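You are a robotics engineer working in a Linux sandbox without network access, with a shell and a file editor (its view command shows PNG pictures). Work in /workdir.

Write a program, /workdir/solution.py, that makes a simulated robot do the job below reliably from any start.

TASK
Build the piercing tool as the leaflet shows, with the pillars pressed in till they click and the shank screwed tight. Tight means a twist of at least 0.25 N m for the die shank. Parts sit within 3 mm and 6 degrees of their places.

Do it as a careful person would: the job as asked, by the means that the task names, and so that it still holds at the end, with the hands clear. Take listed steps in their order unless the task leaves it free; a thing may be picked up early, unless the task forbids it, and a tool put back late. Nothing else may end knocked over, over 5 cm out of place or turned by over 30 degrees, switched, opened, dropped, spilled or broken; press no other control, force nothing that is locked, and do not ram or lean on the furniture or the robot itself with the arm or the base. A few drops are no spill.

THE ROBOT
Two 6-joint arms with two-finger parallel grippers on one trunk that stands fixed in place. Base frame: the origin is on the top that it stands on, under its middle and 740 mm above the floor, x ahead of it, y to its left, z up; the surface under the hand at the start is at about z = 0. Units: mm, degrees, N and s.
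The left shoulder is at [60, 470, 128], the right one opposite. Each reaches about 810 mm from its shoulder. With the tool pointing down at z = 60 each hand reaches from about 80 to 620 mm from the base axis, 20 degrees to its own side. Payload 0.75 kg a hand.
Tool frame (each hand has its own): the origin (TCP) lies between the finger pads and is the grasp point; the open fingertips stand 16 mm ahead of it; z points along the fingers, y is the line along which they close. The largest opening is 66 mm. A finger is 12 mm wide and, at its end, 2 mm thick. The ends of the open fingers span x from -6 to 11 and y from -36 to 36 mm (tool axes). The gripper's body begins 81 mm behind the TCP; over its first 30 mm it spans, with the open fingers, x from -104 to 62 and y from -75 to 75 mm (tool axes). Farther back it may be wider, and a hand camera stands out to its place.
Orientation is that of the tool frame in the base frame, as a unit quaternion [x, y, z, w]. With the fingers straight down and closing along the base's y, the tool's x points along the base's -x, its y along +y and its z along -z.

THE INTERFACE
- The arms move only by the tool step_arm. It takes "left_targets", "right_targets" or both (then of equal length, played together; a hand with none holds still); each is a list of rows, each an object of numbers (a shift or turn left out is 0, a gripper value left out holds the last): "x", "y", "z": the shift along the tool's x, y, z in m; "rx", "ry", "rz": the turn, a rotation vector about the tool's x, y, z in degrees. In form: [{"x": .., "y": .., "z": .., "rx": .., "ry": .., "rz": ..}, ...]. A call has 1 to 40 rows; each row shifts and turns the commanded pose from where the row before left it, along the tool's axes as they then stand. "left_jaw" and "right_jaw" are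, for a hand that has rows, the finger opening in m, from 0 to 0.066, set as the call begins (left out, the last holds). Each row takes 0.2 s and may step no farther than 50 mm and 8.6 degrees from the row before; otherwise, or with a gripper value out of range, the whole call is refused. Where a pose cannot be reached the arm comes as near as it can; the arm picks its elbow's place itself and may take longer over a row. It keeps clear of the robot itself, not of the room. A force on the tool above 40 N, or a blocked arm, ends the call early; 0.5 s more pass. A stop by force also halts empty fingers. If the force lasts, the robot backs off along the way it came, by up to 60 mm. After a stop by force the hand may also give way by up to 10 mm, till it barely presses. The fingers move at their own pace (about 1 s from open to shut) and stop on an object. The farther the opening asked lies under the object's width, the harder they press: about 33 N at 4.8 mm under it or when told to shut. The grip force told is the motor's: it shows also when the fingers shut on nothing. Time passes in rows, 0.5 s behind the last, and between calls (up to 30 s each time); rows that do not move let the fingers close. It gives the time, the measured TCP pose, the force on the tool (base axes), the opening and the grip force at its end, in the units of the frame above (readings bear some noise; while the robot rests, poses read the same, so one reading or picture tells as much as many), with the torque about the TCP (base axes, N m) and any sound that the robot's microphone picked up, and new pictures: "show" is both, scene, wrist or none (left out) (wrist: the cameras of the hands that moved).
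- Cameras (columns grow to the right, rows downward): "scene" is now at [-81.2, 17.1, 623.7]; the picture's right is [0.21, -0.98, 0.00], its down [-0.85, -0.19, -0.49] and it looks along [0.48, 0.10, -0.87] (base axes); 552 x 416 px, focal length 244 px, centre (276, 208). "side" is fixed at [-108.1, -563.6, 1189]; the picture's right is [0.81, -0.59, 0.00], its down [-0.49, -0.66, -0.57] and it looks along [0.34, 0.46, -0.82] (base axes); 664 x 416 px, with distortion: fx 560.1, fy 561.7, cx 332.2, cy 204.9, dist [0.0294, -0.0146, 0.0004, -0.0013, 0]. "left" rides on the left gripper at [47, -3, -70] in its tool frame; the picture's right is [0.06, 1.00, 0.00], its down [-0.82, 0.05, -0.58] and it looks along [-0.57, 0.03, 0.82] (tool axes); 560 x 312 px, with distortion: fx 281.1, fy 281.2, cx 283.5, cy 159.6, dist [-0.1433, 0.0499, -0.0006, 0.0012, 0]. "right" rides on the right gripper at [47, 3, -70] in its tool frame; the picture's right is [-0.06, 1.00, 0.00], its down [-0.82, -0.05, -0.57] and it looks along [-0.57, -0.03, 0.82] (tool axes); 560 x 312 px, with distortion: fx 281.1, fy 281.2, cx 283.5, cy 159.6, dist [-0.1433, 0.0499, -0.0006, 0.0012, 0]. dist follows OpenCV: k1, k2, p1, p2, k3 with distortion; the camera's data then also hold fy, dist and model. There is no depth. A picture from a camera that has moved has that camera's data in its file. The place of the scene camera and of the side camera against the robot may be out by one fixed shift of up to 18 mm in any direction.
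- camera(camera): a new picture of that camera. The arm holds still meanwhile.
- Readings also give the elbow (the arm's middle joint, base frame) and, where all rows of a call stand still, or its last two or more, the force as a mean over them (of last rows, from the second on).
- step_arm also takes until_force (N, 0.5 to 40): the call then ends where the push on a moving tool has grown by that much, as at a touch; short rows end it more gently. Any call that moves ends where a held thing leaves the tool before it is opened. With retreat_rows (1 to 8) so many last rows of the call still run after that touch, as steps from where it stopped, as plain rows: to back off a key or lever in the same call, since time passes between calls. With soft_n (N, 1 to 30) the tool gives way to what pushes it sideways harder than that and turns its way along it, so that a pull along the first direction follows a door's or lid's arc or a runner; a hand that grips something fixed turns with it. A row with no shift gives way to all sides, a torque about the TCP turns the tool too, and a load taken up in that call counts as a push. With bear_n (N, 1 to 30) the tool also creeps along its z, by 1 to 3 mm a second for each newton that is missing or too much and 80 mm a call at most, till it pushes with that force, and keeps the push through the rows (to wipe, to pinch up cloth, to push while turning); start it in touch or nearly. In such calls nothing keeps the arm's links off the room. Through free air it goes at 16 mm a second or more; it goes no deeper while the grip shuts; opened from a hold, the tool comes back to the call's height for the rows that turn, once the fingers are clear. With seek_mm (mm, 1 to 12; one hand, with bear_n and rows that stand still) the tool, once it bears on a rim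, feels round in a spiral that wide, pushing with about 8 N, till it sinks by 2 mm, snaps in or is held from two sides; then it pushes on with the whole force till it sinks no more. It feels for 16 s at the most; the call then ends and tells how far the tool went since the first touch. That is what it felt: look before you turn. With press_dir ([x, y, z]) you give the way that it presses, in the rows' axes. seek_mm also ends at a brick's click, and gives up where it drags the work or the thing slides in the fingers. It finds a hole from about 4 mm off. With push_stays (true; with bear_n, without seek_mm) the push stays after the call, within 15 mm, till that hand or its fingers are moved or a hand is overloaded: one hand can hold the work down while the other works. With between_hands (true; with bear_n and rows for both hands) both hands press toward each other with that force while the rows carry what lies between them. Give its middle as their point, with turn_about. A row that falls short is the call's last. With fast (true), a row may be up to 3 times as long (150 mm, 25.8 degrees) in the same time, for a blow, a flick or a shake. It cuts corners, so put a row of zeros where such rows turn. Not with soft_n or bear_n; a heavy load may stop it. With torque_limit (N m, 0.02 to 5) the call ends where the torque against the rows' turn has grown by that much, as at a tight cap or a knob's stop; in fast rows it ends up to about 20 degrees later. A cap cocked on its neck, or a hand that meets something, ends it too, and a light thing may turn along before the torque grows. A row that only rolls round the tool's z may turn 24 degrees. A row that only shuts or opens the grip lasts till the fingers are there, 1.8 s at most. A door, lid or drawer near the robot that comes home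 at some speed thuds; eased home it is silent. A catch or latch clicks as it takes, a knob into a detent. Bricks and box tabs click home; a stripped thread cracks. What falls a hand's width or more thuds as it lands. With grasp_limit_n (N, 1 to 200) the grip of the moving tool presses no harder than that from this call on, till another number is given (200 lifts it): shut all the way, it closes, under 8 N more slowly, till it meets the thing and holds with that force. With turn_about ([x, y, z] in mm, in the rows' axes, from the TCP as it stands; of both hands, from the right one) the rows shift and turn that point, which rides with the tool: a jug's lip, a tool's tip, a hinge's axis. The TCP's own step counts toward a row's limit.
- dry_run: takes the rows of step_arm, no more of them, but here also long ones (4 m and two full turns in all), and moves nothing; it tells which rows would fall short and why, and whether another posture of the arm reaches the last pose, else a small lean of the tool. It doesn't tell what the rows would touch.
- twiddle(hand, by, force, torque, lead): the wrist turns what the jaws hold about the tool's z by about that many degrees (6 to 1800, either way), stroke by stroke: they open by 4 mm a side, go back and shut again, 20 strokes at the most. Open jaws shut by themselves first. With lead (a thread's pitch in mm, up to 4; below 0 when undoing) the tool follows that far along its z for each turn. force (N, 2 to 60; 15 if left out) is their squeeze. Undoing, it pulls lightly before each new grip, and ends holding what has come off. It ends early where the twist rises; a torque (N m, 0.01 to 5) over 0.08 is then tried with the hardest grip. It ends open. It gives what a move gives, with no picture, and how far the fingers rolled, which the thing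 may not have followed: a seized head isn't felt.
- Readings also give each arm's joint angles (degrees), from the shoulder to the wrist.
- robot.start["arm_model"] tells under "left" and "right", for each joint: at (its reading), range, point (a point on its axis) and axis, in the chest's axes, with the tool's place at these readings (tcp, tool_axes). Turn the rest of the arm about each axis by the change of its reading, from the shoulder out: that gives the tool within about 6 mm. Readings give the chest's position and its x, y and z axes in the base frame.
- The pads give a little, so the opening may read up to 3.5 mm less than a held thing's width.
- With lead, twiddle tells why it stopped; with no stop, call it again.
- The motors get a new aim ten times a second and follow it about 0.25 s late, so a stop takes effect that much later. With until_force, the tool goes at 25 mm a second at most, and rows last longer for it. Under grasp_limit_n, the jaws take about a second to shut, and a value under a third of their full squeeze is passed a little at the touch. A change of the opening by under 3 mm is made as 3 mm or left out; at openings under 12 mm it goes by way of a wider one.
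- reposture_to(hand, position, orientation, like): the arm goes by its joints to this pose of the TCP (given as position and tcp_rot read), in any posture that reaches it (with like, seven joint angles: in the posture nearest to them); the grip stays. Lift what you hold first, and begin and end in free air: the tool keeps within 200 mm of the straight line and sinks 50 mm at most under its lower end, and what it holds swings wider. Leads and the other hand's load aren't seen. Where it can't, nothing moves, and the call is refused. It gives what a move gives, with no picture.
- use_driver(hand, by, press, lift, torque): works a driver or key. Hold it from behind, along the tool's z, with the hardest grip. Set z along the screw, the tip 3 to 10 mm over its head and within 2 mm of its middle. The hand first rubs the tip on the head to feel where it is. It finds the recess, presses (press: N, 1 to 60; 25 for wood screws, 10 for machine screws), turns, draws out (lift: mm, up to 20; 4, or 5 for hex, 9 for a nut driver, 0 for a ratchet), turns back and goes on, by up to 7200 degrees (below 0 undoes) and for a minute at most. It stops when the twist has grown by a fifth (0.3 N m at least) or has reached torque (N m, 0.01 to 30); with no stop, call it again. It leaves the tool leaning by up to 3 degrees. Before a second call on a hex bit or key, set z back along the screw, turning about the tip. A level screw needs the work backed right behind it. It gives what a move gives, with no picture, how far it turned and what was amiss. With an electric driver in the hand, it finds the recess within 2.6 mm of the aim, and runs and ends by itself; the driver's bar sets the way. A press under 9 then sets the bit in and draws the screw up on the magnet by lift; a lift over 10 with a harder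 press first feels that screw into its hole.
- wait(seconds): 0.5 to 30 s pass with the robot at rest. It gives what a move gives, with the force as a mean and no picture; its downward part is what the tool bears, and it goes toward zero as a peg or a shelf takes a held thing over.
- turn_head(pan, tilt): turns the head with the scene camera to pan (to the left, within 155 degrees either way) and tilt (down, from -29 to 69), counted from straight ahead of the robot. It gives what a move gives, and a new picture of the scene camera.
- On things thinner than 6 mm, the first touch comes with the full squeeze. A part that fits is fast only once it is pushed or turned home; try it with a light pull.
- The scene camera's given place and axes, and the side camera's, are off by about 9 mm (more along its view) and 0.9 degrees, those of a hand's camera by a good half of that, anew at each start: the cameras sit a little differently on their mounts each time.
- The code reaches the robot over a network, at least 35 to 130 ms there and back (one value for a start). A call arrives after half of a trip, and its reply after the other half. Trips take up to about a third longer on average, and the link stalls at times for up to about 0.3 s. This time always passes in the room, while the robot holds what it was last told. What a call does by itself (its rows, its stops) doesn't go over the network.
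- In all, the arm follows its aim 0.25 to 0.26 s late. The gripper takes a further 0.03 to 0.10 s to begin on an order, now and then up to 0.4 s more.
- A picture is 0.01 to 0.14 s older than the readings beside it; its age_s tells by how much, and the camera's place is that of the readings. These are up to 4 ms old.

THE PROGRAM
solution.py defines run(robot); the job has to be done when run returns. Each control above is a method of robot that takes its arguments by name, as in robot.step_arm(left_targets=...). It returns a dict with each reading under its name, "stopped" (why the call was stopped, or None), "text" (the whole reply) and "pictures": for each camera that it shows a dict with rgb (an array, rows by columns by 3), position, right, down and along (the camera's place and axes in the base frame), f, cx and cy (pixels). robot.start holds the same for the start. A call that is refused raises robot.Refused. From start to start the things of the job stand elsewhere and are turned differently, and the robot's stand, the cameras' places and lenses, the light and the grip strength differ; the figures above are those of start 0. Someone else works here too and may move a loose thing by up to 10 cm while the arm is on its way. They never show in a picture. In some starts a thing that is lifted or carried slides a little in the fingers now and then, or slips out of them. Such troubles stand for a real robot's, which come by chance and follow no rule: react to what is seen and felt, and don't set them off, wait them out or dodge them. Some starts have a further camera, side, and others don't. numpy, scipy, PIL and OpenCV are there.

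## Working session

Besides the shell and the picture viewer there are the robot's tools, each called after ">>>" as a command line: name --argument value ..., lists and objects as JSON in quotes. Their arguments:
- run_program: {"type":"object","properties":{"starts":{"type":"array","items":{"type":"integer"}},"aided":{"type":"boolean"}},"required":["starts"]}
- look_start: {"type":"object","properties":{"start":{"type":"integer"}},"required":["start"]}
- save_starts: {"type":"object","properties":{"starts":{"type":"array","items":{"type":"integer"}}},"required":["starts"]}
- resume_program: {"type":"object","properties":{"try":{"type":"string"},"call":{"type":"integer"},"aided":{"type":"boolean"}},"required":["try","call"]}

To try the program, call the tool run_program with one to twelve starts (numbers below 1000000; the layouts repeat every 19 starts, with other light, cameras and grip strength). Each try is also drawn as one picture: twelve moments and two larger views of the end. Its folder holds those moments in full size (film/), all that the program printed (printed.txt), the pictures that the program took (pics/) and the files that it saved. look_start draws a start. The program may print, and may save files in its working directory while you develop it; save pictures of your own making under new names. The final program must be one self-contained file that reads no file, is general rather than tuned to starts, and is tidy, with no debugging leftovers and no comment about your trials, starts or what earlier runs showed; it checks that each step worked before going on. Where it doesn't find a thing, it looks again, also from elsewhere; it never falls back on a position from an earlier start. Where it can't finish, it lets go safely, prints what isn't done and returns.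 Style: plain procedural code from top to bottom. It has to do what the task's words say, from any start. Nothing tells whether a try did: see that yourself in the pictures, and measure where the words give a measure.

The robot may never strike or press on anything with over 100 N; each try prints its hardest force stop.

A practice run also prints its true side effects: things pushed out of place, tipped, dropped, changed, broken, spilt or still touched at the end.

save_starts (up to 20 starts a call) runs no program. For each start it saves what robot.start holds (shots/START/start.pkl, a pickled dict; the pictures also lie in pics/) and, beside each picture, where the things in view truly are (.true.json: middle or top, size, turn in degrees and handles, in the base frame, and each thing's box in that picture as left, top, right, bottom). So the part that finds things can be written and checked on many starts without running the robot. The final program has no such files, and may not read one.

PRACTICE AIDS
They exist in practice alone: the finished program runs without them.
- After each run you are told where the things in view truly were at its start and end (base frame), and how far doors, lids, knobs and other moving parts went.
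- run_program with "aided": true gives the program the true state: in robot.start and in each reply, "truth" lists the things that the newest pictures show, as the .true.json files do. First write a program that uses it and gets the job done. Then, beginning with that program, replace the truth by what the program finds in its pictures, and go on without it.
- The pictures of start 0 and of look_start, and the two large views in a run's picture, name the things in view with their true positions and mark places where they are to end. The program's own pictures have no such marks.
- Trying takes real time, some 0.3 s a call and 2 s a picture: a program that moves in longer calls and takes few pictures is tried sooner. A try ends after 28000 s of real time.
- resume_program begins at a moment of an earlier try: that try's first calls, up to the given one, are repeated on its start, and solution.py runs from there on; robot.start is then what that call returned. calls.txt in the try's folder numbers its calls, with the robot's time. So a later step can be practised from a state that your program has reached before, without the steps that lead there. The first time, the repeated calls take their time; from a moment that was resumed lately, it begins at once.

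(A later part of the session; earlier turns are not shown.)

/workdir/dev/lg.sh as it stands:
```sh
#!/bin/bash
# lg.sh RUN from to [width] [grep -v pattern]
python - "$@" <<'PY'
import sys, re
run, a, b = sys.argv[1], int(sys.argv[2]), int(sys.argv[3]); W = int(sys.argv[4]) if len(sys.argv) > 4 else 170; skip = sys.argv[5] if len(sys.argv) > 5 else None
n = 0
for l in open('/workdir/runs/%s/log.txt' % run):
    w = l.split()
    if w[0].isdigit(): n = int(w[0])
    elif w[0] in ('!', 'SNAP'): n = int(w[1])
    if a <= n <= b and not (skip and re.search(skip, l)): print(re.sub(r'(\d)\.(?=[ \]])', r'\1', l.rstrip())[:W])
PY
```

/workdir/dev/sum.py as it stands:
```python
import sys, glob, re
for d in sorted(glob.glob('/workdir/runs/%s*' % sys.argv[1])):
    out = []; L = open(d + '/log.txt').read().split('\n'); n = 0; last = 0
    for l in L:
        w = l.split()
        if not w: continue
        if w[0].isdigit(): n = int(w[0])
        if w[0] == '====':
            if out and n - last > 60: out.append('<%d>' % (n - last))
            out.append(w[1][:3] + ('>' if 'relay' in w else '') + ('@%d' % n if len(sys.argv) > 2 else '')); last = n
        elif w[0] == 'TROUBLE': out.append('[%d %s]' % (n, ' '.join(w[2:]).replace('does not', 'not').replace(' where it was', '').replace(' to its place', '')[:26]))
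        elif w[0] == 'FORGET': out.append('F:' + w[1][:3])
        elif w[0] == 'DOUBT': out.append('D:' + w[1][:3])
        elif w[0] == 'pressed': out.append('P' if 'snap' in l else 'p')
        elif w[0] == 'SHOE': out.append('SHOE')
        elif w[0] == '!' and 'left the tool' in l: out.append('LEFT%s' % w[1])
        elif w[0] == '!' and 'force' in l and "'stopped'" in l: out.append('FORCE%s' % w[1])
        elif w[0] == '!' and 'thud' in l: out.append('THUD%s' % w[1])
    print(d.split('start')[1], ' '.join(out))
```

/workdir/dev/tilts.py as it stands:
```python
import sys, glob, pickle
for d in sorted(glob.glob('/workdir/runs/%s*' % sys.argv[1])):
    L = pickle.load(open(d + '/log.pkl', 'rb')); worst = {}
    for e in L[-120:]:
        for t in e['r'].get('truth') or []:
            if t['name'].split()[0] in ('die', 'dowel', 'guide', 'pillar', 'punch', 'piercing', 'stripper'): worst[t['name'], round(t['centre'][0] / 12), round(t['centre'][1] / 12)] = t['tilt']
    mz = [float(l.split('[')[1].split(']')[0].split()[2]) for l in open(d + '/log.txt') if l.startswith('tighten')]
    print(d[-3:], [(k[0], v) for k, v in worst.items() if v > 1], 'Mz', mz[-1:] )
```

>>> run_program --starts '[159,160,161,162,163,164,165,166,167,168,169,170]' --aided true

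```text
start 159: the program ran to its end; ended at 2148 s after 925 calls; force stops 0; side effects: none; picture: runs/031_start159/film.png
truly, at the start (base frame, mm): die shoe middle [381.0, 56.0, 12.0], turned -78.0 degrees; die block middle [345.0, 390.0, 8.0], turned 86.0 degrees; stripper bridge middle [161.0, 140.0, 9.0], turned -154.0 degrees; punch plate middle [153.0, 20.0, 17.0], turned 30.0 degrees; dowel pin middle [427.0, -146.0, 31.0], turned -92.0 degrees; die button middle [218.0, -175.0, 11.0], turned -83.0 degrees; die spring middle [416.0, 223.0, 20.0], turned -110.0 degrees; pillar bush middle [295.0, -233.0, 12.0], turned -164.0 degrees; piercing punch middle [356.0, -78.0, 19.0], turned 165.0 degrees; dowel pin middle [426.0, -192.0, 31.0], turned -92.0 degrees; die button middle [473.0, -262.0, 11.0], turned 80.0 degrees; die spring middle [474.0, 417.0, 20.0], turned 39.0 degrees; pillar bush middle [272.0, -121.0, 12.0], turned -22.0 degrees; piercing punch middle [403.0, -329.0, 19.0], turned -28.0 degrees; die shank middle [188.0, 341.0, 21.0], turned -147.0 degrees; guide pillar middle [475.0, -147.0, 56.0], turned -92.0 degrees
truly, at the end (base frame, mm): die shoe middle [381.0, 56.0, 12.0], turned -78.0 degrees; die block middle [380.0, 57.0, 32.0], turned 103.0 degrees; stripper bridge middle [380.0, 56.0, 49.0], turned -77.0 degrees; punch plate middle [380.0, 57.0, 86.0], turned 102.0 degrees; dowel pin middle [399.0, 28.0, 35.0], turned -112.0 degrees; die button middle [384.0, 42.0, 35.0], turned -31.0 degrees; die spring middle [395.0, -6.0, 44.0], turned -136.0 degrees; pillar bush middle [394.0, -6.0, 76.0], turned -166.0 degrees; piercing punch middle [378.0, 72.0, 70.0], turned 160.0 degrees; dowel pin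 middle [362.0, 85.0, 35.0], turned -45.0 degrees; die spring middle [368.0, 118.0, 44.0], turned -9.0 degrees; pillar bush middle [368.0, 119.0, 76.0], turned 4.0 degrees; piercing punch middle [383.0, 42.0, 70.0], turned 76.0 degrees; die shank middle [380.0, 57.0, 110.0], turned 171.0 degrees; guide pillar middle [367.0, 119.0, 54.0], turned -79.0 degrees; guide pillar middle [394.0, -6.0, 54.0], turned -63.0 degrees

start 160: the program ran to its end; ended at 1683 s after 717 calls; force stops 0; side effects: none; picture: runs/031_start160/film.png
truly, at the start (base frame, mm): die shoe middle [349.0, 107.0, 12.0], turned -83.0 degrees; die block middle [323.0, 345.0, 8.0], turned -8.0 degrees; stripper bridge middle [159.0, 305.0, 9.0], turned -133.0 degrees; punch plate middle [239.0, -55.0, 17.0], turned 11.0 degrees; dowel pin middle [425.0, -57.0, 31.0], turned -88.0 degrees; die button middle [391.0, 491.0, 11.0], turned -150.0 degrees; die spring middle [413.0, 357.0, 20.0], turned -76.0 degrees; pillar bush middle [453.0, 162.0, 12.0], turned -79.0 degrees; piercing punch middle [512.0, 96.0, 19.0], turned -99.0 degrees; dowel pin middle [427.0, -103.0, 31.0], turned -88.0 degrees; die button middle [176.0, 199.0, 11.0], turned 122.0 degrees; die spring middle [264.0, 443.0, 20.0], turned -115.0 degrees; pillar bush middle [302.0, -196.0, 12.0], turned -123.0 degrees; piercing punch middle [391.0, -164.0, 19.0], turned -47.0 degrees; die shank middle [443.0, 285.0, 21.0], turned -91.0 degrees; guide pillar middle [473.0, -55.0, 56.0], turned -88.0 degrees
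truly, at the end (base frame, mm): die shoe middle [349.0, 107.0, 12.0], turned -83.0 degrees; die block middle [349.0, 107.0, 32.0], turned -83.0 degrees; stripper bridge middle [349.0, 107.0, 49.0], turned -83.0 degrees; punch plate middle [349.0, 107.0, 86.0], turned -83.0 degrees; dowel pin middle [333.0, 137.0, 35.0], turned -56.0 degrees; die button middle [351.0, 92.0, 35.0], turned 142.0 degrees; die spring middle [342.0, 170.0, 44.0], turned -145.0 degrees; pillar bush middle [341.0, 171.0, 76.0], turned -87.0 degrees; piercing punch middle [347.0, 122.0, 70.0], turned -124.0 degrees; dowel pin middle [365.0, 77.0, 35.0], turned -70.0 degrees; die button middle [347.0, 122.0, 35.0], turned 129.0 degrees; die spring middle [357.0, 43.0, 44.0], turned 176.0 degrees; pillar bush middle [357.0, 43.0, 76.0], turned -118.0 degrees; piercing punch middle [350.0, 92.0, 70.0], turned -29.0 degrees; die shank middle [349.0, 107.0, 110.0], turned -118.0 degrees; guide pillar middle [341.0, 170.0, 54.0], turned -68.0 degrees

start 161: the program ran to its end; ended at 2506 s after 1270 calls; force stops 0; side effects: none; picture: runs/031_start161/film.png
truly, at the start (base frame, mm): die shoe middle [404.0, -15.0, 12.0], turned -176.0 degrees; die block middle [198.0, 392.0, 8.0], turned 37.0 degrees; stripper bridge middle [361.0, 162.0, 9.0], turned 17.0 degrees; punch plate middle [190.0, 139.0, 17.0], turned -128.0 degrees; dowel pin middle [434.0, -106.0, 31.0], turned -91.0 degrees; die button middle [341.0, -231.0, 11.0], turned 64.0 degrees; die spring middle [355.0, 396.0, 20.0], turned -169.0 degrees; pillar bush middle [369.0, 73.0, 12.0], turned -177.0 degrees; piercing punch middle [479.0, 94.0, 19.0], turned -40.0 degrees; dowel pin middle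 [433.0, -152.0, 31.0], turned -91.0 degrees; die button middle [239.0, -206.0, 11.0], turned 59.0 degrees; die spring middle [317.0, 338.0, 20.0], turned 11.0 degrees; pillar bush middle [460.0, -243.0, 12.0], turned -106.0 degrees; piercing punch middle [169.0, 13.0, 19.0], turned -137.0 degrees; die shank middle [175.0, 285.0, 21.0], turned 99.0 degrees; guide pillar middle [482.0, -107.0, 56.0], turned -91.0 degrees
truly, at the end (base frame, mm): die shoe middle [403.0, -16.0, 12.0], turned -176.0 degrees; die block middle [403.0, -15.0, 32.0], turned -177.0 degrees; stripper bridge middle [402.0, -16.0, 49.0], turned 3.0 degrees; punch plate middle [402.0, -16.0, 86.0], turned -177.0 degrees; dowel pin middle [434.0, -2.0, 35.0], turned -53.0 degrees; die button middle [417.0, -15.0, 35.0], turned 35.0 degrees; die spring middle [339.0, -20.0, 44.0], turned -164.0 degrees; pillar bush middle [467.0, -12.0, 76.0], turned 168.0 degrees; piercing punch middle [387.0, -16.0, 70.0], turned -18.0 degrees; dowel pin middle [371.0, -29.0, 35.0], turned -53.0 degrees; die button middle [388.0, -16.0, 35.0], turned 33.0 degrees; die spring middle [466.0, -12.0, 44.0], turned -106.0 degrees; pillar bush middle [339.0, -19.0, 76.0], turned -86.0 degrees; piercing punch middle [417.0, -15.0, 70.0], turned 149.0 degrees; die shank middle [402.0, -16.0, 110.0], turned -126.0 degrees; guide pillar middle [339.0, -20.0, 54.0], turned -147.0 degrees

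start 162: the program ran to its end; ended at 1835 s after 821 calls; force stops 0; side effects: none; picture: runs/031_start162/film.png
truly, at the start (base frame, mm): die shoe middle [387.0, 62.0, 12.0], turned 64.0 degrees; die block middle [121.0, 8.0, 8.0], turned 99.0 degrees; stripper bridge middle [303.0, 219.0, 9.0], turned -166.0 degrees; punch plate middle [263.0, 80.0, 17.0], turned -90.0 degrees; dowel pin middle [422.0, -123.0, 31.0], turned -97.0 degrees; die button middle [221.0, 297.0, 11.0], turned 51.0 degrees; die spring middle [321.0, 411.0, 20.0], turned -25.0 degrees; pillar bush middle [560.0, -216.0, 12.0], turned -90.0 degrees; piercing punch middle [428.0, -69.0, 19.0], turned 96.0 degrees; dowel pin middle [417.0, -168.0, 31.0], turned -97.0 degrees; die button middle [193.0, -39.0, 11.0], turned 39.0 degrees; die spring middle [363.0, 309.0, 20.0], turned -145.0 degrees; pillar bush middle [279.0, -74.0, 12.0], turned -4.0 degrees; piercing punch middle [496.0, 69.0, 19.0], turned 100.0 degrees; die shank middle [176.0, 154.0, 21.0], turned 57.0 degrees; guide pillar middle [470.0, -128.0, 56.0], turned -97.0 degrees
truly, at the end (base frame, mm): die shoe middle [387.0, 62.0, 12.0], turned 64.0 degrees; die block middle [387.0, 62.0, 32.0], turned 64.0 degrees; stripper bridge middle [387.0, 61.0, 49.0], turned 64.0 degrees; punch plate middle [387.0, 62.0, 86.0], turned -117.0 degrees; dowel pin middle [390.0, 96.0, 35.0], turned 8.0 degrees; die button middle [381.0, 48.0, 35.0], turned 44.0 degrees; die spring middle [415.0, 119.0, 44.0], turned -126.0 degrees; pillar bush middle [359.0, 4.0, 76.0], turned -71.0 degrees; piercing punch middle [381.0, 48.0, 70.0], turned 98.0 degrees; dowel pin middle [384.0, 28.0, 35.0],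 turned -82.0 degrees; die button middle [394.0, 76.0, 35.0], turned 19.0 degrees; die spring middle [360.0, 5.0, 44.0], turned 129.0 degrees; pillar bush middle [415.0, 120.0, 76.0], turned 16.0 degrees; piercing punch middle [394.0, 75.0, 70.0], turned 50.0 degrees; die shank middle [387.0, 62.0, 110.0], turned 45.0 degrees; guide pillar middle [415.0, 120.0, 54.0], turned -116.0 degrees

start 163: the program ran to its end; ended at 1911 s after 821 calls; force stops 0; side effects: none; picture: runs/031_start163/film.png
truly, at the start (base frame, mm): die shoe middle [335.0, 125.0, 12.0], turned -83.0 degrees; die block middle [327.0, 518.0, 8.0], turned -16.0 degrees; stripper bridge middle [381.0, 375.0, 9.0], turned -10.0 degrees; punch plate middle [138.0, 115.0, 17.0], turned -16.0 degrees; dowel pin middle [367.0, -39.0, 31.0], turned -96.0 degrees; die button middle [322.0, 440.0, 11.0], turned -63.0 degrees; die spring middle [122.0, 281.0, 20.0], turned -111.0 degrees; pillar bush middle [374.0, -204.0, 12.0], turned 170.0 degrees; piercing punch middle [419.0, 216.0, 19.0], turned -53.0 degrees; dowel pin middle [362.0, -85.0, 31.0], turned -96.0 degrees; die button middle [79.0, -37.0, 11.0], turned -22.0 degrees; die spring middle [220.0, 265.0, 20.0], turned 50.0 degrees; pillar bush middle [191.0, -187.0, 12.0], turned 151.0 degrees; piercing punch middle [168.0, -32.0, 19.0], turned -66.0 degrees; die shank middle [369.0, 283.0, 21.0], turned -145.0 degrees; guide pillar middle [414.0, -44.0, 56.0], turned -96.0 degrees
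truly, at the end (base frame, mm): die shoe middle [335.0, 125.0, 12.0], turned -83.0 degrees; die block middle [334.0, 126.0, 32.0], turned -83.0 degrees; stripper bridge middle [335.0, 125.0, 49.0], turned -83.0 degrees; punch plate middle [335.0, 125.0, 86.0], turned -84.0 degrees; dowel pin middle [319.0, 156.0, 35.0], turned -101.0 degrees; die button middle [335.0, 111.0, 35.0], turned -129.0 degrees; die spring middle [342.0, 61.0, 44.0], turned -104.0 degrees; pillar bush middle [342.0, 61.0, 76.0], turned -168.0 degrees; piercing punch middle [336.0, 110.0, 70.0], turned -92.0 degrees; dowel pin middle [350.0, 95.0, 35.0], turned -113.0 degrees; die button middle [332.0, 140.0, 35.0], turned -46.0 degrees; die spring middle [327.0, 189.0, 44.0], turned 39.0 degrees; pillar bush middle [328.0, 189.0, 76.0], turned -159.0 degrees; piercing punch middle [333.0, 140.0, 70.0], turned -75.0 degrees; die shank middle [334.0, 125.0, 110.0], turned -173.0 degrees; guide pillar middle [327.0, 189.0, 54.0], turned -113.0 degrees

start 164: the program ran to its end; ended at 1826 s after 807 calls; force stops 0; side effects: none; picture: runs/031_start164/film.png
truly, at the start (base frame, mm): die shoe middle [355.0, 27.0, 12.0], turned 24.0 degrees; die block middle [267.0, 344.0, 8.0], turned -67.0 degrees; stripper bridge middle [415.0, 257.0, 9.0], turned -161.0 degrees; punch plate middle [158.0, -36.0, 17.0], turned -88.0 degrees; dowel pin middle [405.0, -108.0, 31.0], turned -79.0 degrees; die button middle [507.0, 62.0, 11.0], turned 48.0 degrees; die spring middle [388.0, 167.0, 20.0], turned 160.0 degrees; pillar bush middle [479.0, -233.0, 12.0], turned 7.0 degrees; piercing punch middle [508.0, -27.0, 19.0], turned -177.0 degrees; dowel pin middle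 [414.0, -153.0, 31.0], turned -79.0 degrees; die button middle [232.0, 169.0, 11.0], turned 107.0 degrees; die spring middle [449.0, 378.0, 20.0], turned 2.0 degrees; pillar bush middle [238.0, -88.0, 12.0], turned -156.0 degrees; piercing punch middle [406.0, -225.0, 19.0], turned -137.0 degrees; die shank middle [288.0, 195.0, 21.0], turned 5.0 degrees; guide pillar middle [452.0, -99.0, 56.0], turned -79.0 degrees
truly, at the end (base frame, mm): die shoe middle [355.0, 27.0, 12.0], turned 23.0 degrees; die block middle [354.0, 27.0, 32.0], turned 24.0 degrees; stripper bridge middle [354.0, 27.0, 49.0], turned -156.0 degrees; punch plate middle [354.0, 27.0, 86.0], turned 23.0 degrees; dowel pin middle [330.0, 3.0, 35.0], turned -43.0 degrees; die spring middle [414.0, 52.0, 44.0], turned -145.0 degrees; pillar bush middle [296.0, 2.0, 76.0], turned 2.0 degrees; piercing punch middle [368.0, 33.0, 70.0], turned 146.0 degrees; dowel pin middle [379.0, 51.0, 35.0], turned -33.0 degrees; die button middle [368.0, 34.0, 35.0], turned 84.0 degrees; die spring middle [296.0, 2.0, 44.0], turned -139.0 degrees; pillar bush middle [414.0, 52.0, 76.0], turned -146.0 degrees; piercing punch middle [340.0, 22.0, 70.0], turned -146.0 degrees; die shank middle [354.0, 27.0, 110.0], turned 16.0 degrees; guide pillar middle [296.0, 2.0, 54.0], turned -126.0 degrees; guide pillar middle [414.0, 53.0, 54.0], turned -98.0 degrees

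start 165: the program ran to its end; ended at 2210 s after 946 calls; force stops 0; side effects: none; picture: runs/031_start165/film.png
truly, at the start (base frame, mm): die shoe middle [409.0, 40.0, 12.0], turned 74.0 degrees; die block middle [204.0, 234.0, 8.0], turned 142.0 degrees; stripper bridge middle [340.0, 227.0, 9.0], turned -128.0 degrees; punch plate middle [145.0, 89.0, 17.0], turned -168.0 degrees; dowel pin middle [347.0, -136.0, 31.0], turned -89.0 degrees; die button middle [470.0, -196.0, 11.0], turned -2.0 degrees; die spring middle [318.0, 373.0, 20.0], turned 30.0 degrees; pillar bush middle [168.0, 7.0, 12.0], turned -74.0 degrees; piercing punch middle [464.0, -116.0, 19.0], turned -164.0 degrees; dowel pin middle [348.0, -182.0, 31.0], turned -89.0 degrees; die button middle [182.0, -100.0, 11.0], turned 140.0 degrees; die spring middle [448.0, 335.0, 20.0], turned 19.0 degrees; pillar bush middle [238.0, -27.0, 12.0], turned -178.0 degrees; piercing punch middle [191.0, -158.0, 19.0], turned 141.0 degrees; die shank middle [433.0, 245.0, 21.0], turned 3.0 degrees; guide pillar middle [395.0, -135.0, 56.0], turned -89.0 degrees
truly, at the end (base frame, mm): die shoe middle [408.0, 41.0, 12.0], turned 74.0 degrees; die block middle [408.0, 41.0, 32.0], turned -106.0 degrees; stripper bridge middle [408.0, 41.0, 49.0], turned -107.0 degrees; punch plate middle [409.0, 41.0, 86.0], turned 73.0 degrees; dowel pin middle [411.0, 7.0, 35.0], turned -50.0 degrees; die spring middle [391.0, -21.0, 44.0], turned -33.0 degrees; pillar bush middle [391.0, -21.0, 76.0], turned -106.0 degrees; piercing punch middle [413.0, 55.0, 70.0], turned 16.0 degrees; dowel pin middle [405.0, 75.0, 35.0], turned -112.0 degrees; die button middle [404.0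, 26.0, 35.0], turned 153.0 degrees; die spring middle [426.0, 102.0, 44.0], turned -56.0 degrees; pillar bush middle [426.0, 102.0, 76.0], turned -162.0 degrees; piercing punch middle [404.0, 27.0, 70.0], turned 137.0 degrees; die shank middle [409.0, 41.0, 110.0], turned -40.0 degrees; guide pillar middle [426.0, 102.0, 54.0], turned -91.0 degrees; guide pillar middle [391.0, -21.0, 54.0], turned -91.0 degrees

start 166: the program ran to its end; ended at 1772 s after 784 calls; force stops 0; side effects: none; picture: runs/031_start166/film.png
truly, at the start (base frame, mm): die shoe middle [129.0, -179.0, 12.0], turned 108.0 degrees; die block middle [197.0, 234.0, 8.0], turned 97.0 degrees; stripper bridge middle [372.0, 243.0, 9.0], turned -118.0 degrees; punch plate middle [249.0, 111.0, 17.0], turned 0.0 degrees; dowel pin middle [401.0, -148.0, 31.0], turned -71.0 degrees; die button middle [468.0, -42.0, 11.0], turned 48.0 degrees; die spring middle [356.0, 31.0, 20.0], turned -66.0 degrees; pillar bush middle [233.0, -29.0, 12.0], turned 6.0 degrees; piercing punch middle [154.0, 17.0, 19.0], turned 95.0 degrees; dowel pin middle [416.0, -192.0, 31.0], turned -71.0 degrees; die button middle [358.0, -74.0, 11.0], turned 116.0 degrees; die spring middle [282.0, 215.0, 20.0], turned -29.0 degrees; pillar bush middle [239.0, -254.0, 12.0], turned -32.0 degrees; piercing punch middle [287.0, -97.0, 19.0], turned 44.0 degrees; die shank middle [448.0, 53.0, 21.0], turned 71.0 degrees; guide pillar middle [446.0, -132.0, 56.0], turned -71.0 degrees
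truly, at the end (base frame, mm): die shoe middle [129.0, -179.0, 12.0], turned 108.0 degrees; die block middle [129.0, -179.0, 32.0], turned 108.0 degrees; stripper bridge middle [129.0, -178.0, 49.0], turned -72.0 degrees; punch plate middle [129.0, -179.0, 86.0], turned -73.0 degrees; dowel pin middle [108.0, -152.0, 35.0], turned -26.0 degrees; die button middle [124.0, -165.0, 35.0], turned 158.0 degrees; die spring middle [149.0, -240.0, 44.0], turned -18.0 degrees; pillar bush middle [148.0, -240.0, 76.0], turned -7.0 degrees; piercing punch middle [125.0, -164.0, 70.0], turned 112.0 degrees; dowel pin middle [150.0, -206.0, 35.0], turned -40.0 degrees; die button middle [134.0, -193.0, 35.0], turned 142.0 degrees; die spring middle [110.0, -118.0, 44.0], turned -57.0 degrees; pillar bush middle [110.0, -118.0, 76.0], turned 0.0 degrees; piercing punch middle [134.0, -193.0, 70.0], turned 77.0 degrees; die shank middle [129.0, -179.0, 110.0], turned 85.0 degrees; guide pillar middle [110.0, -118.0, 54.0], turned -57.0 degrees

start 167: the program ran to its end; ended at 1617 s after 719 calls; force stops 0; side effects: none; picture: runs/031_start167/film.png
truly, at the start (base frame, mm): die shoe middle [340.0, 13.0, 12.0], turned -89.0 degrees; die block middle [257.0, 230.0, 8.0], turned 68.0 degrees; stripper bridge middle [347.0, 217.0, 9.0], turned -86.0 degrees; punch plate middle [141.0, -18.0, 17.0], turned 55.0 degrees; dowel pin middle [375.0, -126.0, 31.0], turned -95.0 degrees; die button middle [411.0, 191.0, 11.0], turned -94.0 degrees; die spring middle [126.0, 226.0, 20.0], turned 131.0 degrees; pillar bush middle [196.0, -156.0, 12.0], turned 37.0 degrees; piercing punch middle [251.0, -105.0, 19.0], turned 30.0 degrees; dowel pin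 middle [371.0, -172.0, 31.0], turned -95.0 degrees; die button middle [479.0, -62.0, 11.0], turned -174.0 degrees; die spring middle [387.0, 340.0, 20.0], turned -71.0 degrees; pillar bush middle [464.0, 22.0, 12.0], turned -92.0 degrees; piercing punch middle [392.0, -276.0, 19.0], turned -139.0 degrees; die shank middle [147.0, 139.0, 21.0], turned -56.0 degrees; guide pillar middle [423.0, -130.0, 56.0], turned -95.0 degrees
truly, at the end (base frame, mm): die shoe middle [340.0, 13.0, 12.0], turned -89.0 degrees; die block middle [340.0, 13.0, 32.0], turned 90.0 degrees; stripper bridge middle [340.0, 14.0, 49.0], turned -89.0 degrees; punch plate middle [340.0, 13.0, 86.0], turned 91.0 degrees; dowel pin middle [352.0, -19.0, 35.0], turned -56.0 degrees; die button middle [340.0, 28.0, 35.0], turned -123.0 degrees; die spring middle [339.0, 76.0, 44.0], turned 131.0 degrees; pillar bush middle [340.0, -51.0, 76.0], turned 17.0 degrees; piercing punch middle [340.0, 28.0, 70.0], turned -1.0 degrees; dowel pin middle [328.0, 45.0, 35.0], turned -55.0 degrees; die button middle [340.0, -2.0, 36.0], turned -159.0 degrees; die spring middle [341.0, -51.0, 44.0], turned -124.0 degrees; pillar bush middle [339.0, 77.0, 76.0], turned -106.0 degrees; piercing punch middle [340.0, -2.0, 70.0], turned -92.0 degrees; die shank middle [340.0, 13.0, 110.0], turned -75.0 degrees; guide pillar middle [341.0, -51.0, 54.0], turned -74.0 degrees

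start 168: the program ran to its end; ended at 1914 s after 855 calls; force stops 0; side effects: none; picture: runs/031_start168/film.png
truly, at the start (base frame, mm): die shoe middle [323.0, 62.0, 12.0], turned -96.0 degrees; die block middle [215.0, 190.0, 8.0], turned -100.0 degrees; stripper bridge middle [285.0, 350.0, 9.0], turned 47.0 degrees; punch plate middle [162.0, 1.0, 17.0], turned 73.0 degrees; dowel pin middle [381.0, -137.0, 31.0], turned -90.0 degrees; die button middle [140.0, 124.0, 11.0], turned 179.0 degrees; die spring middle [424.0, 257.0, 20.0], turned 2.0 degrees; pillar bush middle [357.0, -270.0, 12.0], turned -98.0 degrees; piercing punch middle [274.0, -266.0, 19.0], turned -63.0 degrees; dowel pin middle [381.0, -183.0, 31.0], turned -90.0 degrees; die button middle [413.0, -33.0, 11.0], turned -109.0 degrees; die spring middle [162.0, 311.0, 20.0], turned 127.0 degrees; pillar bush middle [244.0, -144.0, 12.0], turned -126.0 degrees; piercing punch middle [203.0, -249.0, 19.0], turned 42.0 degrees; die shank middle [338.0, 237.0, 21.0], turned -147.0 degrees; guide pillar middle [429.0, -138.0, 56.0], turned -90.0 degrees
truly, at the end (base frame, mm): die shoe middle [323.0, 62.0, 12.0], turned -96.0 degrees; die block middle [323.0, 62.0, 32.0], turned -96.0 degrees; stripper bridge middle [323.0, 62.0, 49.0], turned -96.0 degrees; punch plate middle [323.0, 63.0, 86.0], turned 83.0 degrees; dowel pin middle [314.0, 95.0, 35.0], turned -73.0 degrees; die button middle [324.0, 77.0, 35.0], turned -142.0 degrees; die spring middle [316.0, -2.0, 44.0], turned -17.0 degrees; pillar bush middle [316.0, -1.0, 76.0], turned -76.0 degrees; piercing punch middle [320.0, 48.0, 70.0], turned -37.0 degrees; dowel pin middle [332.0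, 29.0, 35.0], turned -37.0 degrees; die button middle [321.0, 47.0, 35.0], turned -40.0 degrees; die spring middle [330.0, 126.0, 44.0], turned 99.0 degrees; pillar bush middle [330.0, 126.0, 76.0], turned -101.0 degrees; piercing punch middle [325.0, 78.0, 70.0], turned 33.0 degrees; die shank middle [323.0, 63.0, 110.0], turned -164.0 degrees; guide pillar middle [316.0, -1.0, 54.0], turned -80.0 degrees

start 169: the program ran to its end; ended at 1730 s after 753 calls; force stops 0; side effects: none; picture: runs/031_start169/film.png
truly, at the start (base frame, mm): die shoe middle [339.0, 82.0, 12.0], turned -112.0 degrees; die block middle [366.0, 434.0, 8.0], turned -51.0 degrees; stripper bridge middle [344.0, 254.0, 9.0], turned -61.0 degrees; punch plate middle [124.0, 137.0, 17.0], turned -161.0 degrees; dowel pin middle [338.0, -124.0, 31.0], turned -89.0 degrees; die button middle [172.0, -45.0, 11.0], turned 116.0 degrees; die spring middle [257.0, 235.0, 20.0], turned 159.0 degrees; pillar bush middle [117.0, -209.0, 12.0], turned -3.0 degrees; piercing punch middle [467.0, -48.0, 19.0], turned -68.0 degrees; dowel pin middle [339.0, -170.0, 31.0], turned -89.0 degrees; die button middle [193.0, 16.0, 11.0], turned -40.0 degrees; die spring middle [199.0, 234.0, 20.0], turned 3.0 degrees; pillar bush middle [446.0, -274.0, 12.0], turned -29.0 degrees; piercing punch middle [135.0, 28.0, 19.0], turned 123.0 degrees; die shank middle [79.0, 232.0, 21.0], turned 68.0 degrees; guide pillar middle [386.0, -123.0, 56.0], turned -89.0 degrees
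truly, at the end (base frame, mm): die shoe middle [339.0, 81.0, 12.0], turned -112.0 degrees; die block middle [339.0, 81.0, 32.0], turned -112.0 degrees; stripper bridge middle [339.0, 81.0, 49.0], turned -112.0 degrees; punch plate middle [339.0, 81.0, 86.0], turned -113.0 degrees; dowel pin middle [338.0, 47.0, 35.0], turned -81.0 degrees; die button middle [344.0, 96.0, 35.0], turned 111.0 degrees; die spring middle [364.0, 140.0, 44.0], turned 121.0 degrees; pillar bush middle [364.0, 141.0, 76.0], turned 22.0 degrees; piercing punch middle [333.0, 67.0, 70.0], turned -34.0 degrees; dowel pin middle [340.0, 115.0, 35.0], turned -54.0 degrees; die button middle [333.0, 68.0, 35.0], turned -62.0 degrees; die spring middle [315.0, 22.0, 44.0], turned -78.0 degrees; pillar bush middle [315.0, 22.0, 76.0], turned -6.0 degrees; piercing punch middle [345.0, 95.0, 70.0], turned 101.0 degrees; die shank middle [339.0, 81.0, 110.0], turned 69.0 degrees; guide pillar middle [315.0, 22.0, 54.0], turned -82.0 degrees

start 170: the program ran to its end; ended at 2048 s after 928 calls; force stops 0; side effects: none; picture: runs/031_start170/film.png
truly, at the start (base frame, mm): die shoe middle [362.0, 53.0, 12.0], turned -66.0 degrees; die block middle [105.0, 102.0, 8.0], turned -15.0 degrees; stripper bridge middle [177.0, 356.0, 9.0], turned 88.0 degrees; punch plate middle [236.0, -163.0, 17.0], turned 99.0 degrees; dowel pin middle [396.0, -114.0, 31.0], turned -96.0 degrees; die button middle [434.0, -258.0, 11.0], turned 107.0 degrees; die spring middle [457.0, 215.0, 20.0], turned 52.0 degrees; pillar bush middle [391.0, 225.0, 12.0], turned -121.0 degrees; piercing punch middle [330.0, -251.0, 19.0], turned 140.0 degrees; dowel pin middle [391.0, -159.0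, 31.0], turned -96.0 degrees; die button middle [325.0, -319.0, 11.0], turned -155.0 degrees; die spring middle [317.0, 309.0, 20.0], turned -98.0 degrees; pillar bush middle [223.0, 132.0, 12.0], turned -67.0 degrees; piercing punch middle [163.0, -156.0, 19.0], turned -57.0 degrees; die shank middle [192.0, -19.0, 21.0], turned 179.0 degrees; guide pillar middle [444.0, -119.0, 56.0], turned -96.0 degrees
truly, at the end (base frame, mm): die shoe middle [362.0, 53.0, 12.0], turned -66.0 degrees; die block middle [362.0, 54.0, 32.0], turned -66.0 degrees; stripper bridge middle [362.0, 53.0, 49.0], turned -67.0 degrees; punch plate middle [362.0, 54.0, 86.0], turned 113.0 degrees; dowel pin middle [386.0, 29.0, 35.0], turned -100.0 degrees; die button middle [356.0, 68.0, 35.0], turned 159.0 degrees; die spring middle [388.0, -5.0, 44.0], turned 15.0 degrees; pillar bush middle [337.0, 112.0, 76.0], turned -160.0 degrees; piercing punch middle [367.0, 40.0, 70.0], turned -180.0 degrees; dowel pin middle [338.0, 78.0, 35.0], turned -100.0 degrees; die button middle [368.0, 40.0, 35.0], turned -87.0 degrees; die spring middle [336.0, 111.0, 44.0], turned -136.0 degrees; pillar bush middle [387.0, -6.0, 76.0], turned -60.0 degrees; piercing punch middle [356.0, 68.0, 70.0], turned -56.0 degrees; die shank middle [362.0, 54.0, 110.0], turned -163.0 degrees; guide pillar middle [336.0, 112.0, 54.0], turned -65.0 degrees
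```

```bash
cd /workdir; python dev/sum.py 031 x | cut -c1-420; python dev/tilts.py 031 | cut -c1-200; cat runs/031_start*/printed.txt | head
```

```text
159 dow@37 dow@69 blo@99 LEFT109 F:blo [110 block is not] blo@124 but>@153 [156 button not show] D:but F:but but>@181 but@201 but>@244 but@262 bri@296 LEFT307 F:bri [308 bridge is not] bri@322 pil@348 P pil>@397 pil@416 P <61> spr@477 spr@513 bus@549 bus@580 pla@616 p p p <87> pun@703 pun@733 <66> sha@799
160 dow@37 dow@86 blo@120 but@149 but@178 bri@206 pil@233 P pil>@279 pil@301 P spr@342 spr@376 bus@412 bus@443 pla@472 p pun@522 pun@555 sha@587
161 dow@37 dow@70 dra@105 blo>@118 blo@137 [140 block not show] D:blo F:blo blo@167 but@198 but@232 bri@265 pil@292 P pil@344 P spr@390 spr>@426 spr@449 bus@492 bus@520 pla>@551 pla@569 p p p p <150> pun@719 pun@751 <251> sha@1002
162 dow@43 dow>@75 dow@97 blo@133 but@165 but@201 p <114> bri@315 pil@344 P pil>@392 pil@416 P spr@460 spr@495 bus@528 bus@561 pla@593 pun@630 pun@659 sha@690
163 dow@37 dow@69 blo@102 but@132 but>@161 but@179 bri@209 pil@236 P pil@285 P spr@330 spr@368 bus@407 bus>@444 bus@461 pla@498 p p p p <133> pun@631 pun@665 sha@699
164 dow@37 dow@72 blo@105 [108 block not show] D:blo F:blo blo@134 but@165 but@203 bri@233 LEFT244 F:bri [245 bridge is not] bri@259 pil@286 P pil@333 P spr@381 spr@419 bus@452 bus@483 pla@513 p <73> pun@586 pun>@616 pun@634 sha@671
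165 dow@37 dow@71 blo@109 [112 block not show] D:blo F:blo blo@137 but@167 p <69> but>@236 but@257 bri@295 pil@323 P pil>@370 pil@388 P spr@432 spr>@471 spr@492 bus@530 bus@560 pla@590 p pun@648 LEFT660 F:pun [661 punch is not] sta@675 LEFT688 F:pun [689 punch is not] sta@712 pun@733 pun@767 sha@800 F:sha [911 shank is not]
166 dow@37 dow@67 blo>@97 blo@116 but@149 but@185 bri>@237 bri@256 pil@286 P pil@331 P spr@376 spr@414 bus@451 bus@486 pla>@517 pla@538 p pun@592 pun@626 sha@660
167 dow@37 dow@68 blo@99 but@131 but@160 bri@196 pil@223 P pil@268 P spr@316 spr@354 bus@386 bus@417 pla@448 p p <79> pun@527 pun@556 sha@589
168 dow@37 dow@71 blo@110 but@143 but@175 bri@208 pil@238 P pil>@286 pil@305 LEFT318 F:pil [319 pillar is not] pil@332 P spr@375 spr@414 bus@451 bus@486 pla@522 LEFT537 F:pla [538 plate is not] pla@553 p pun@612 pun>@672 pun@693 sha@724
169 dow@37 dow@69 blo@103 but@137 but@169 bri@196 pil@224 P pil>@274 pil@294 P spr@341 spr@376 bus@412 bus>@451 bus@472 pla@504 p pun@555 pun@586 sha@622
170 dow@37 dow@68 blo@101 but>@130 but@148 but>@177 but@199 p <99> bri>@298 bri@317 pil@345 P pil@391 P spr@441 spr@475 bus@511 bus@540 pla>@573 LEFT586 F:pla [587 plate is not] pla>@601 pla@619 p p p <94> pun@713 pun@746 sha@780
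159 [] Mz [0.43]
160 [] Mz [0.43]
161 [] Mz [0.45]
162 [] Mz [0.45]
163 [] Mz [0.44]
164 [] Mz [0.44]
165 [('dowel pin', 2), ('die button', 2)] Mz [0.43]
166 [] Mz [0.43]
167 [] Mz [0.43]
168 [] Mz [0.44]
169 [] Mz [0.48]
170 [('die button', 2)] Mz [0.49]
```

```bash
cd /workdir; dev/lg.sh 031_start161 760 1002 175 | grep -v "guess" | awk 'NR<=34 || (/LOOK/ && NR%3==0) || /threaded|seat|TROUB/' | cut -c1-175 | head -80
```

```text
761 r n6 [170 16 60] miss [0.2 -0.5 -1.4] F [1 0 -2] w 11.7 push -1.0
762 r n2 [169 17 61] miss [0.4 -0.1 -0.8] F [-0 -1 -2] w 11.7 push -1.0
763 LOOK r [0 -0 -0 -0 0 0] err [-465 88 -0.3] z 12 tilt 1/1.1 punch:0.90/2.4/0.8
764 r n30 miss [1 -1.3 -2.3] F [-0 0 1] w 11.7 foot [15.6 -0 93.7] err [30.5 -1.1 -0.3] z 94 tilt 1/0.2
765 LOOK r [-0.2 -0.1 0.2 0.1 -0.1 0.3] err [31.9 -1.3 0.5] z 93 tilt 1/0.4 shoe:1.00/1.1/0.7 rack:1.00/0.8/1.0 plate:0.73/1.4/1.8 punch:0.84/0.7/0.3 pillar:0.53/0.6/0.7
766 r n2 miss [0.9 0.6 -0.9] F [6 -0 1] w 11.7 foot [14.2 1.3 89.1] err [28.2 2.3 0.1] z 89 tilt 1/0.2
767 LOOK r [-0.1 0.2 -0.1 0 -0.1 -0] err [28.2 2.5 0.3] z 89 tilt 1/0.3 shoe:1.00/0.4/0.3 rack:1.00/0.4/1.4 plate:0.71/0.7/1.6 punch:0.86/0.6/0.3 pillar:0.55/0.6/0.7
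768 r n3 miss [1.2 0 1.6] F [7 1 0] w 11.7 foot [15.1 1.2 87.6] err [29 1.2 -0.4] z 88 tilt 1/0.4
769 r n2 miss [-0.2 -0.4 2.3] F [5 1 0] w 11.7 foot [14.5 0.1 88.4] err [28.3 -1 -0.6] z 89 tilt 1/0.5
770 r n2 miss [-0.1 -0.5 2.5] F [6 -0 0] w 11.7 foot [14.6 -0.1 88.6] err [28.4 -1.2 -0.4] z 89 tilt 1/0.5
771 r n5 miss [-0.2 0.6 1.8] F [6 1 1] w 11.7 push 0.0 foot [13.8 0.6 82.9] err [26.7 0.6 -0.1] z 83 tilt 1/0.7
772 r n2 miss [-0.4 0.7 1] F [4 0 3] w 11.7 push 1.0 foot [13.4 0.8 81.4] err [26.4 0.6 -0.6] z 81 tilt 1/0.9
773 r n2 miss [0.5 -0.6 2.4] F [-2 -0 4] w 11.7 push 1.0 foot [15.3 0.8 81.3] err [29.1 0.4 0.3] z 81 tilt 4/1.4
774 r n2 miss [-0.3 -0.6 1.6] F [-4 -2 2] w 11.7 push 2.5 foot [14.5 0.1 81.4] err [27.4 -1.2 -0.6] z 81 tilt 3/1.2
775 r n5 miss [-0.6 1 1.5] F [5 -0 3] w 11.7 push 2.5 foot [13.1 0.8 81.4] err [24.9 0.7 -0.6] z 81 tilt 3/0.9
776 LOOK r [-0.1 0.2 0 -0.1 0 0.1] err [25 0 -0.5] z 81 tilt 3/1.1 rack:1.00/0.7/0.8 plate:0.78/1.4/1.0 bush:0.81/0.5/0.1 punch:0.97/1.1/0.3 pillar:0.53/0.6/0.7
777 LOOK r [0 0 -0 -0 -0 -0] err [25.1 -0.1 -0.6] z 81 tilt 3/1.1 rack:1.00/0.4/0.7 plate:0.73/0.6/0.7 bush:0.79/0.4/0.2 punch:1.00/1.1/0.3 pillar:0.61/0.5/0.5
778 r n3 miss [0.2 0.8 -0.5] F [-3 -0 -1] w 11.7 push -1.0 foot [14.1 0.7 84.6] err [26.8 -0.3 -0.4] z 84 tilt 2/1.1
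779 r n5 miss [-0.1 1.6 2.1] F [-6 -0 -2] w 11.7 foot [12.9 1.2 92.2] err [23.8 1.2 0.2] z 92 tilt 3/0.9
780 LOOK r [0.3 -0.3 0.1 0 0 -0] err [23.6 1.1 -0.1] z 92 tilt 3/0.9 shoe:1.00/0.8/1.1 rack:1.00/0.7/1.2 plate:0.67/1.1/1.2 punch:0.91/0.8/0.4 pillar:0.56/0.6/0.4
781 r n5 miss [-0.6 -0.5 0.1] F [2 -0 2] w 11.7 foot [14.4 -0.5 86.2] err [27.2 -1.6 -0.8] z 86 tilt 3/0.9
782 r n2 miss [0.1 0.5 0.2] F [-3 -1 -1] w 11.7 foot [14 0.8 86.3] err [26.8 0.6 -0.7] z 86 tilt 3/1.0
783 r n4 miss [0.1 0.9 1.4] F [3 1 0] w 11.7 push 0.0 foot [13.6 1.1 82.5] err [25.4 1 -0.5] z 83 tilt 3/1.0
784 r n2 miss [-0.4 0.3 0.9] F [-2 -1 2] w 11.7 push 1.0 foot [13.8 0.5 80.9] err [25.6 -0.6 -1.1] z 81 tilt 5/1.0
785 r n2 miss [-0.7 0.3 2.4] F [-2 0 3] w 11.7 push 1.0 foot [13.5 0.3 80.8] err [25.4 -0.8 -1.2] z 81 tilt 5/1.1
786 r n2 miss [-0.9 0.3 1.5] F [-3 -2 3] w 11.7 push 2.5 foot [13.5 0.2 80.8] err [25.4 -1 -1.2] z 81 tilt 5/1.1
787 r n5 miss [-0.4 0.8 1.5] F [5 0 5] w 11.7 push 2.5 foot [13.1 1 80.8] err [25.2 0.9 -1.2] z 81 tilt 5/0.7
788 LOOK r [-0.3 0.3 -0.1 -0 -0 -0] err [25.2 0.1 -0.9] z 81 tilt 5/0.6 rack:0.97/0.7/0.6 plate:0.75/1.3/1.3 bush:0.73/0.5/0.3 punch:1.00/1.2/0.7 pillar:0.62/0.6/0.6
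789 r n2 miss [-0.5 1.1 2.5] F [5 0 3] w 11.7 push 1.0 foot [13 1.1 81.1] err [25.1 -0.1 -0.9] z 81 tilt 4/1.0
790 r n2 miss [-0.6 0.6 1.5] F [-2 -0 3] w 11.7 push 2.5 foot [13.2 0.9 81.2] err [25.3 -0.3 -0.8] z 81 tilt 4/1.3
791 r n5 miss [-0.9 -0.2 1.6] F [-5 -1 4] w 11.7 push 2.5 foot [13.6 -0.1 81.3] err [25.7 -1.3 -0.7] z 81 tilt 5/1.1
792 LOOK r [0.3 -0 0.1 -0 -0 0.1] err [25.5 -1.3 -0.9] z 81 tilt 4/1.0 shoe:0.95/0.8/0.6 rack:1.00/0.7/1.5 plate:0.72/1.1/1.6 bush:0.84/0.5/0.6 punch:0.98/1.2/0.4 pillar:0.55/
793 r n2 miss [-1.1 -0 1.5] F [-3 -2 7] w 11.7 push 4.0 foot [13.5 -0.1 81.1] err [25.5 -1.3 -0.9] z 81 tilt 5/1.1
794 r n5 miss [-1 1 1.4] F [4 -1 10] w 11.7 push 4.0 foot [12.6 0.7 81] err [23.7 -0.3 -1] z 81 tilt 4/0.6
796 LOOK r [-0 -0 -0 -0 -0 0] err [23.9 -0.2 -0.8] z 81 tilt 4/0.8 rack:0.99/0.4/0.4 plate:0.76/0.6/0.6 bush:0.65/0.4/0.1 punch:1.00/1.1/0.2 pillar:0.63/0.5/0.5
799 LOOK r [0.1 -0.1 0 0 0 -0] err [27.2 -1.4 -0.7] z 90 tilt 3/0.7 shoe:0.94/0.8/0.6 rack:1.00/0.7/0.7 plate:0.72/1.0/1.0 punch:0.96/0.8/0.7 pillar:0.61/0.6/0.4
811 LOOK r [0.5 -0.1 0.2 0 0 -0] err [25.7 -1.1 -0.9] z 81 tilt 4/1.0 shoe:1.00/0.8/0.8 rack:1.00/0.7/1.4 plate:0.80/1.1/1.7 bush:0.79/0.5/0.1 punch:0.93/1.2/0.3 pillar:0.57/0
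814 LOOK r [-0.3 0.1 -0.2 -0 -0 -0] err [23.2 -0.1 -1.1] z 81 tilt 2/0.5 rack:1.00/0.7/0.6 plate:0.76/1.2/1.2 bush:0.62/0.5/0.3 punch:0.97/1.2/0.3 pillar:0.64/0.6/0.5
829 LOOK r [0.3 0 0.2 0 -0 0] err [25.8 -1.3 -0.9] z 81 tilt 4/0.8 shoe:1.00/0.8/0.5 rack:1.00/0.6/1.4 plate:0.76/1.1/1.7 bush:0.96/0.5/0.4 punch:0.89/1.2/0.2 pillar:0.63/0.6/
832 LOOK r [-0.2 -0.2 -0.1 -0 0 -0] err [23.5 -0.1 -1.3] z 81 tilt 2/0.8 rack:0.99/0.7/0.4 plate:0.73/1.2/0.7 bush:0.66/0.4/0.1 punch:1.00/1.3/0.6 pillar:0.54/0.6/0.6
847 LOOK r [0.1 0.2 0.2 0 0 0] err [23.9 -2.5 -1] z 81 tilt 4/0.8 shoe:1.00/0.7/0.3 rack:1.00/0.6/1.5 plate:0.70/1.0/1.7 bush:0.77/0.4/0.4 punch:0.84/1.2/0.3 pillar:0.64/0.6/0
850 LOOK r [-0.2 -0.1 -0 -0 -0 -0] err [23.4 -0.3 -1.2] z 81 tilt 4/0.5 rack:1.00/0.7/0.6 plate:0.75/1.1/0.8 bush:0.71/0.4/0.3 punch:0.96/1.2/0.1 punch:1.00/0.9/0.4 pillar:0.6
862 LOOK r [-0.5 0.3 0.1 -0.1 -0 -0.1] err [23.5 -0.1 -0.1] z 81 tilt 3/0.4 rack:1.00/0.7/0.7 plate:0.70/1.3/1.4 bush:0.67/0.5/0.1 punch:0.97/1.2/0.2 punch:1.00/0.7/0.1 pillar
883 LOOK r [0.2 -0.1 -0.1 -0 0 -0] err [27.7 -1.4 -0.5] z 81 tilt 6/1.1 shoe:0.86/0.8/0.4 rack:1.00/0.6/0.8 plate:0.70/1.0/0.6 bush:0.68/0.4/0.2 punch:0.89/1.3/0.5 pillar:0.54
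886 LOOK r [-0.3 0.1 -0.1 0 -0 -0.1] err [25.9 -0.1 -0.2] z 81 tilt 5/1.4 rack:0.99/0.7/0.8 plate:0.75/1.2/1.0 bush:0.71/0.4/0.2 punch:0.93/1.3/0.6 pillar:0.64/0.6/0.6
898 LOOK r [-0.6 0.3 -0 0 -0 -0.1] err [27.5 1.2 -0.4] z 81 tilt 3/0.9 rack:0.99/0.7/0.5 plate:0.74/1.4/1.6 bush:0.75/0.5/0.1 punch:1.00/1.2/0.4 pillar:0.79/0.6/0.7
910 LOOK r [0.3 -0.3 0 0.1 0.1 0.1] err [23.5 1.6 -0.1] z 89 tilt 3/0.7 shoe:1.00/0.8/1.0 rack:1.00/0.6/0.9 plate:0.74/1.0/0.9 punch:0.88/0.8/0.4 pillar:0.59/0.6/0.1
922 LOOK r [0.4 -0.1 0.2 -0 0.1 0] err [26.2 -0.7 -0.2] z 81 tilt 4/0.8 shoe:1.00/0.8/0.5 rack:1.00/0.6/1.8 plate:0.73/1.1/1.2 bush:0.79/0.4/0.1 punch:0.97/1.3/0.3 pillar:0.59
925 LOOK r [-0.3 0 -0 -0 -0 -0] err [26.2 1.5 -0.5] z 81 tilt 4/0.5 rack:0.98/0.7/0.5 plate:0.74/1.1/1.1 bush:0.67/0.4/0.1 punch:0.91/1.3/0.4 pillar:0.49/0.6/0.6
940 LOOK r [0.2 0.1 0.1 -0 -0 -0] err [25.8 -2.8 -0.2] z 81 tilt 4/0.6 shoe:1.00/0.8/0.6 rack:1.00/0.6/1.3 plate:0.72/1.0/1.2 bush:0.76/0.4/0.0 punch:0.92/1.2/0.2 pillar:0.59/
943 LOOK r [-0.1 -0.2 -0.1 0 0 0] err [25.1 -2 -0.2] z 81 tilt 3/0.6 rack:1.00/0.7/0.6 plate:0.74/1.2/0.6 bush:0.68/0.4/0.1 punch:1.00/1.3/0.5 punch:1.00/0.7/0.3 pillar:0.64/0
961 LOOK r [-0 -0 -0.1 0 -0 -0] err [23.1 -0.2 -0.1] z 81 tilt 4/0.5 rack:1.00/0.4/1.1 plate:0.71/0.6/0.9 bush:0.81/0.4/0.0 punch:0.99/1.1/0.4 punch:1.00/0.6/0.2 pillar:0.50/0
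964 LOOK r [0.4 -0.4 0 0 0.1 0.1] err [23.5 -1 -0.7] z 88 tilt 4/0.3 shoe:0.95/0.8/1.1 rack:1.00/0.6/1.3 plate:0.74/1.0/0.9 punch:0.83/0.9/0.2 pillar:0.61/0.6/0.3
973 LOOK r [-0.1 0.3 -0.1 0 -0 -0] err [23.5 1.7 -0] z 81 tilt 4/0.4 rack:0.98/0.7/0.6 plate:0.77/1.3/0.9 bush:0.62/0.4/0.1 punch:1.00/1.2/0.2 punch:1.00/0.7/0.1 pillar:0.68/0
988 LOOK r [-0.3 0.4 -0 -0.1 -0 -0.1] err [28 -1.7 -0.3] z 73 tilt 2/0.5 shoe:1.00/0.8/0.7 rack:1.00/0.6/1.5 plate:0.75/1.1/1.4 bush:0.74/0.5/0.5 punch:0.83/0.9/1.0 pillar:0.6
threaded
1000 LOOK r [0.1 0.7 -0.2 -0 -0.1 0.1] shoe:1.00/1.2/0.2 rack:0.98/0.6/2.1 plate:0.79/1.2/1.8 bush:0.51/0.8/0.3 bush:0.87/0.4/0.3 punch:0.90/0.5/0.5 pillar:0.52/1.1/1.6 pillar
seat punch [-0.05 0.03 50.92] err [28.2 -0.9 0.8] z 51 tilt 0/0.9
```

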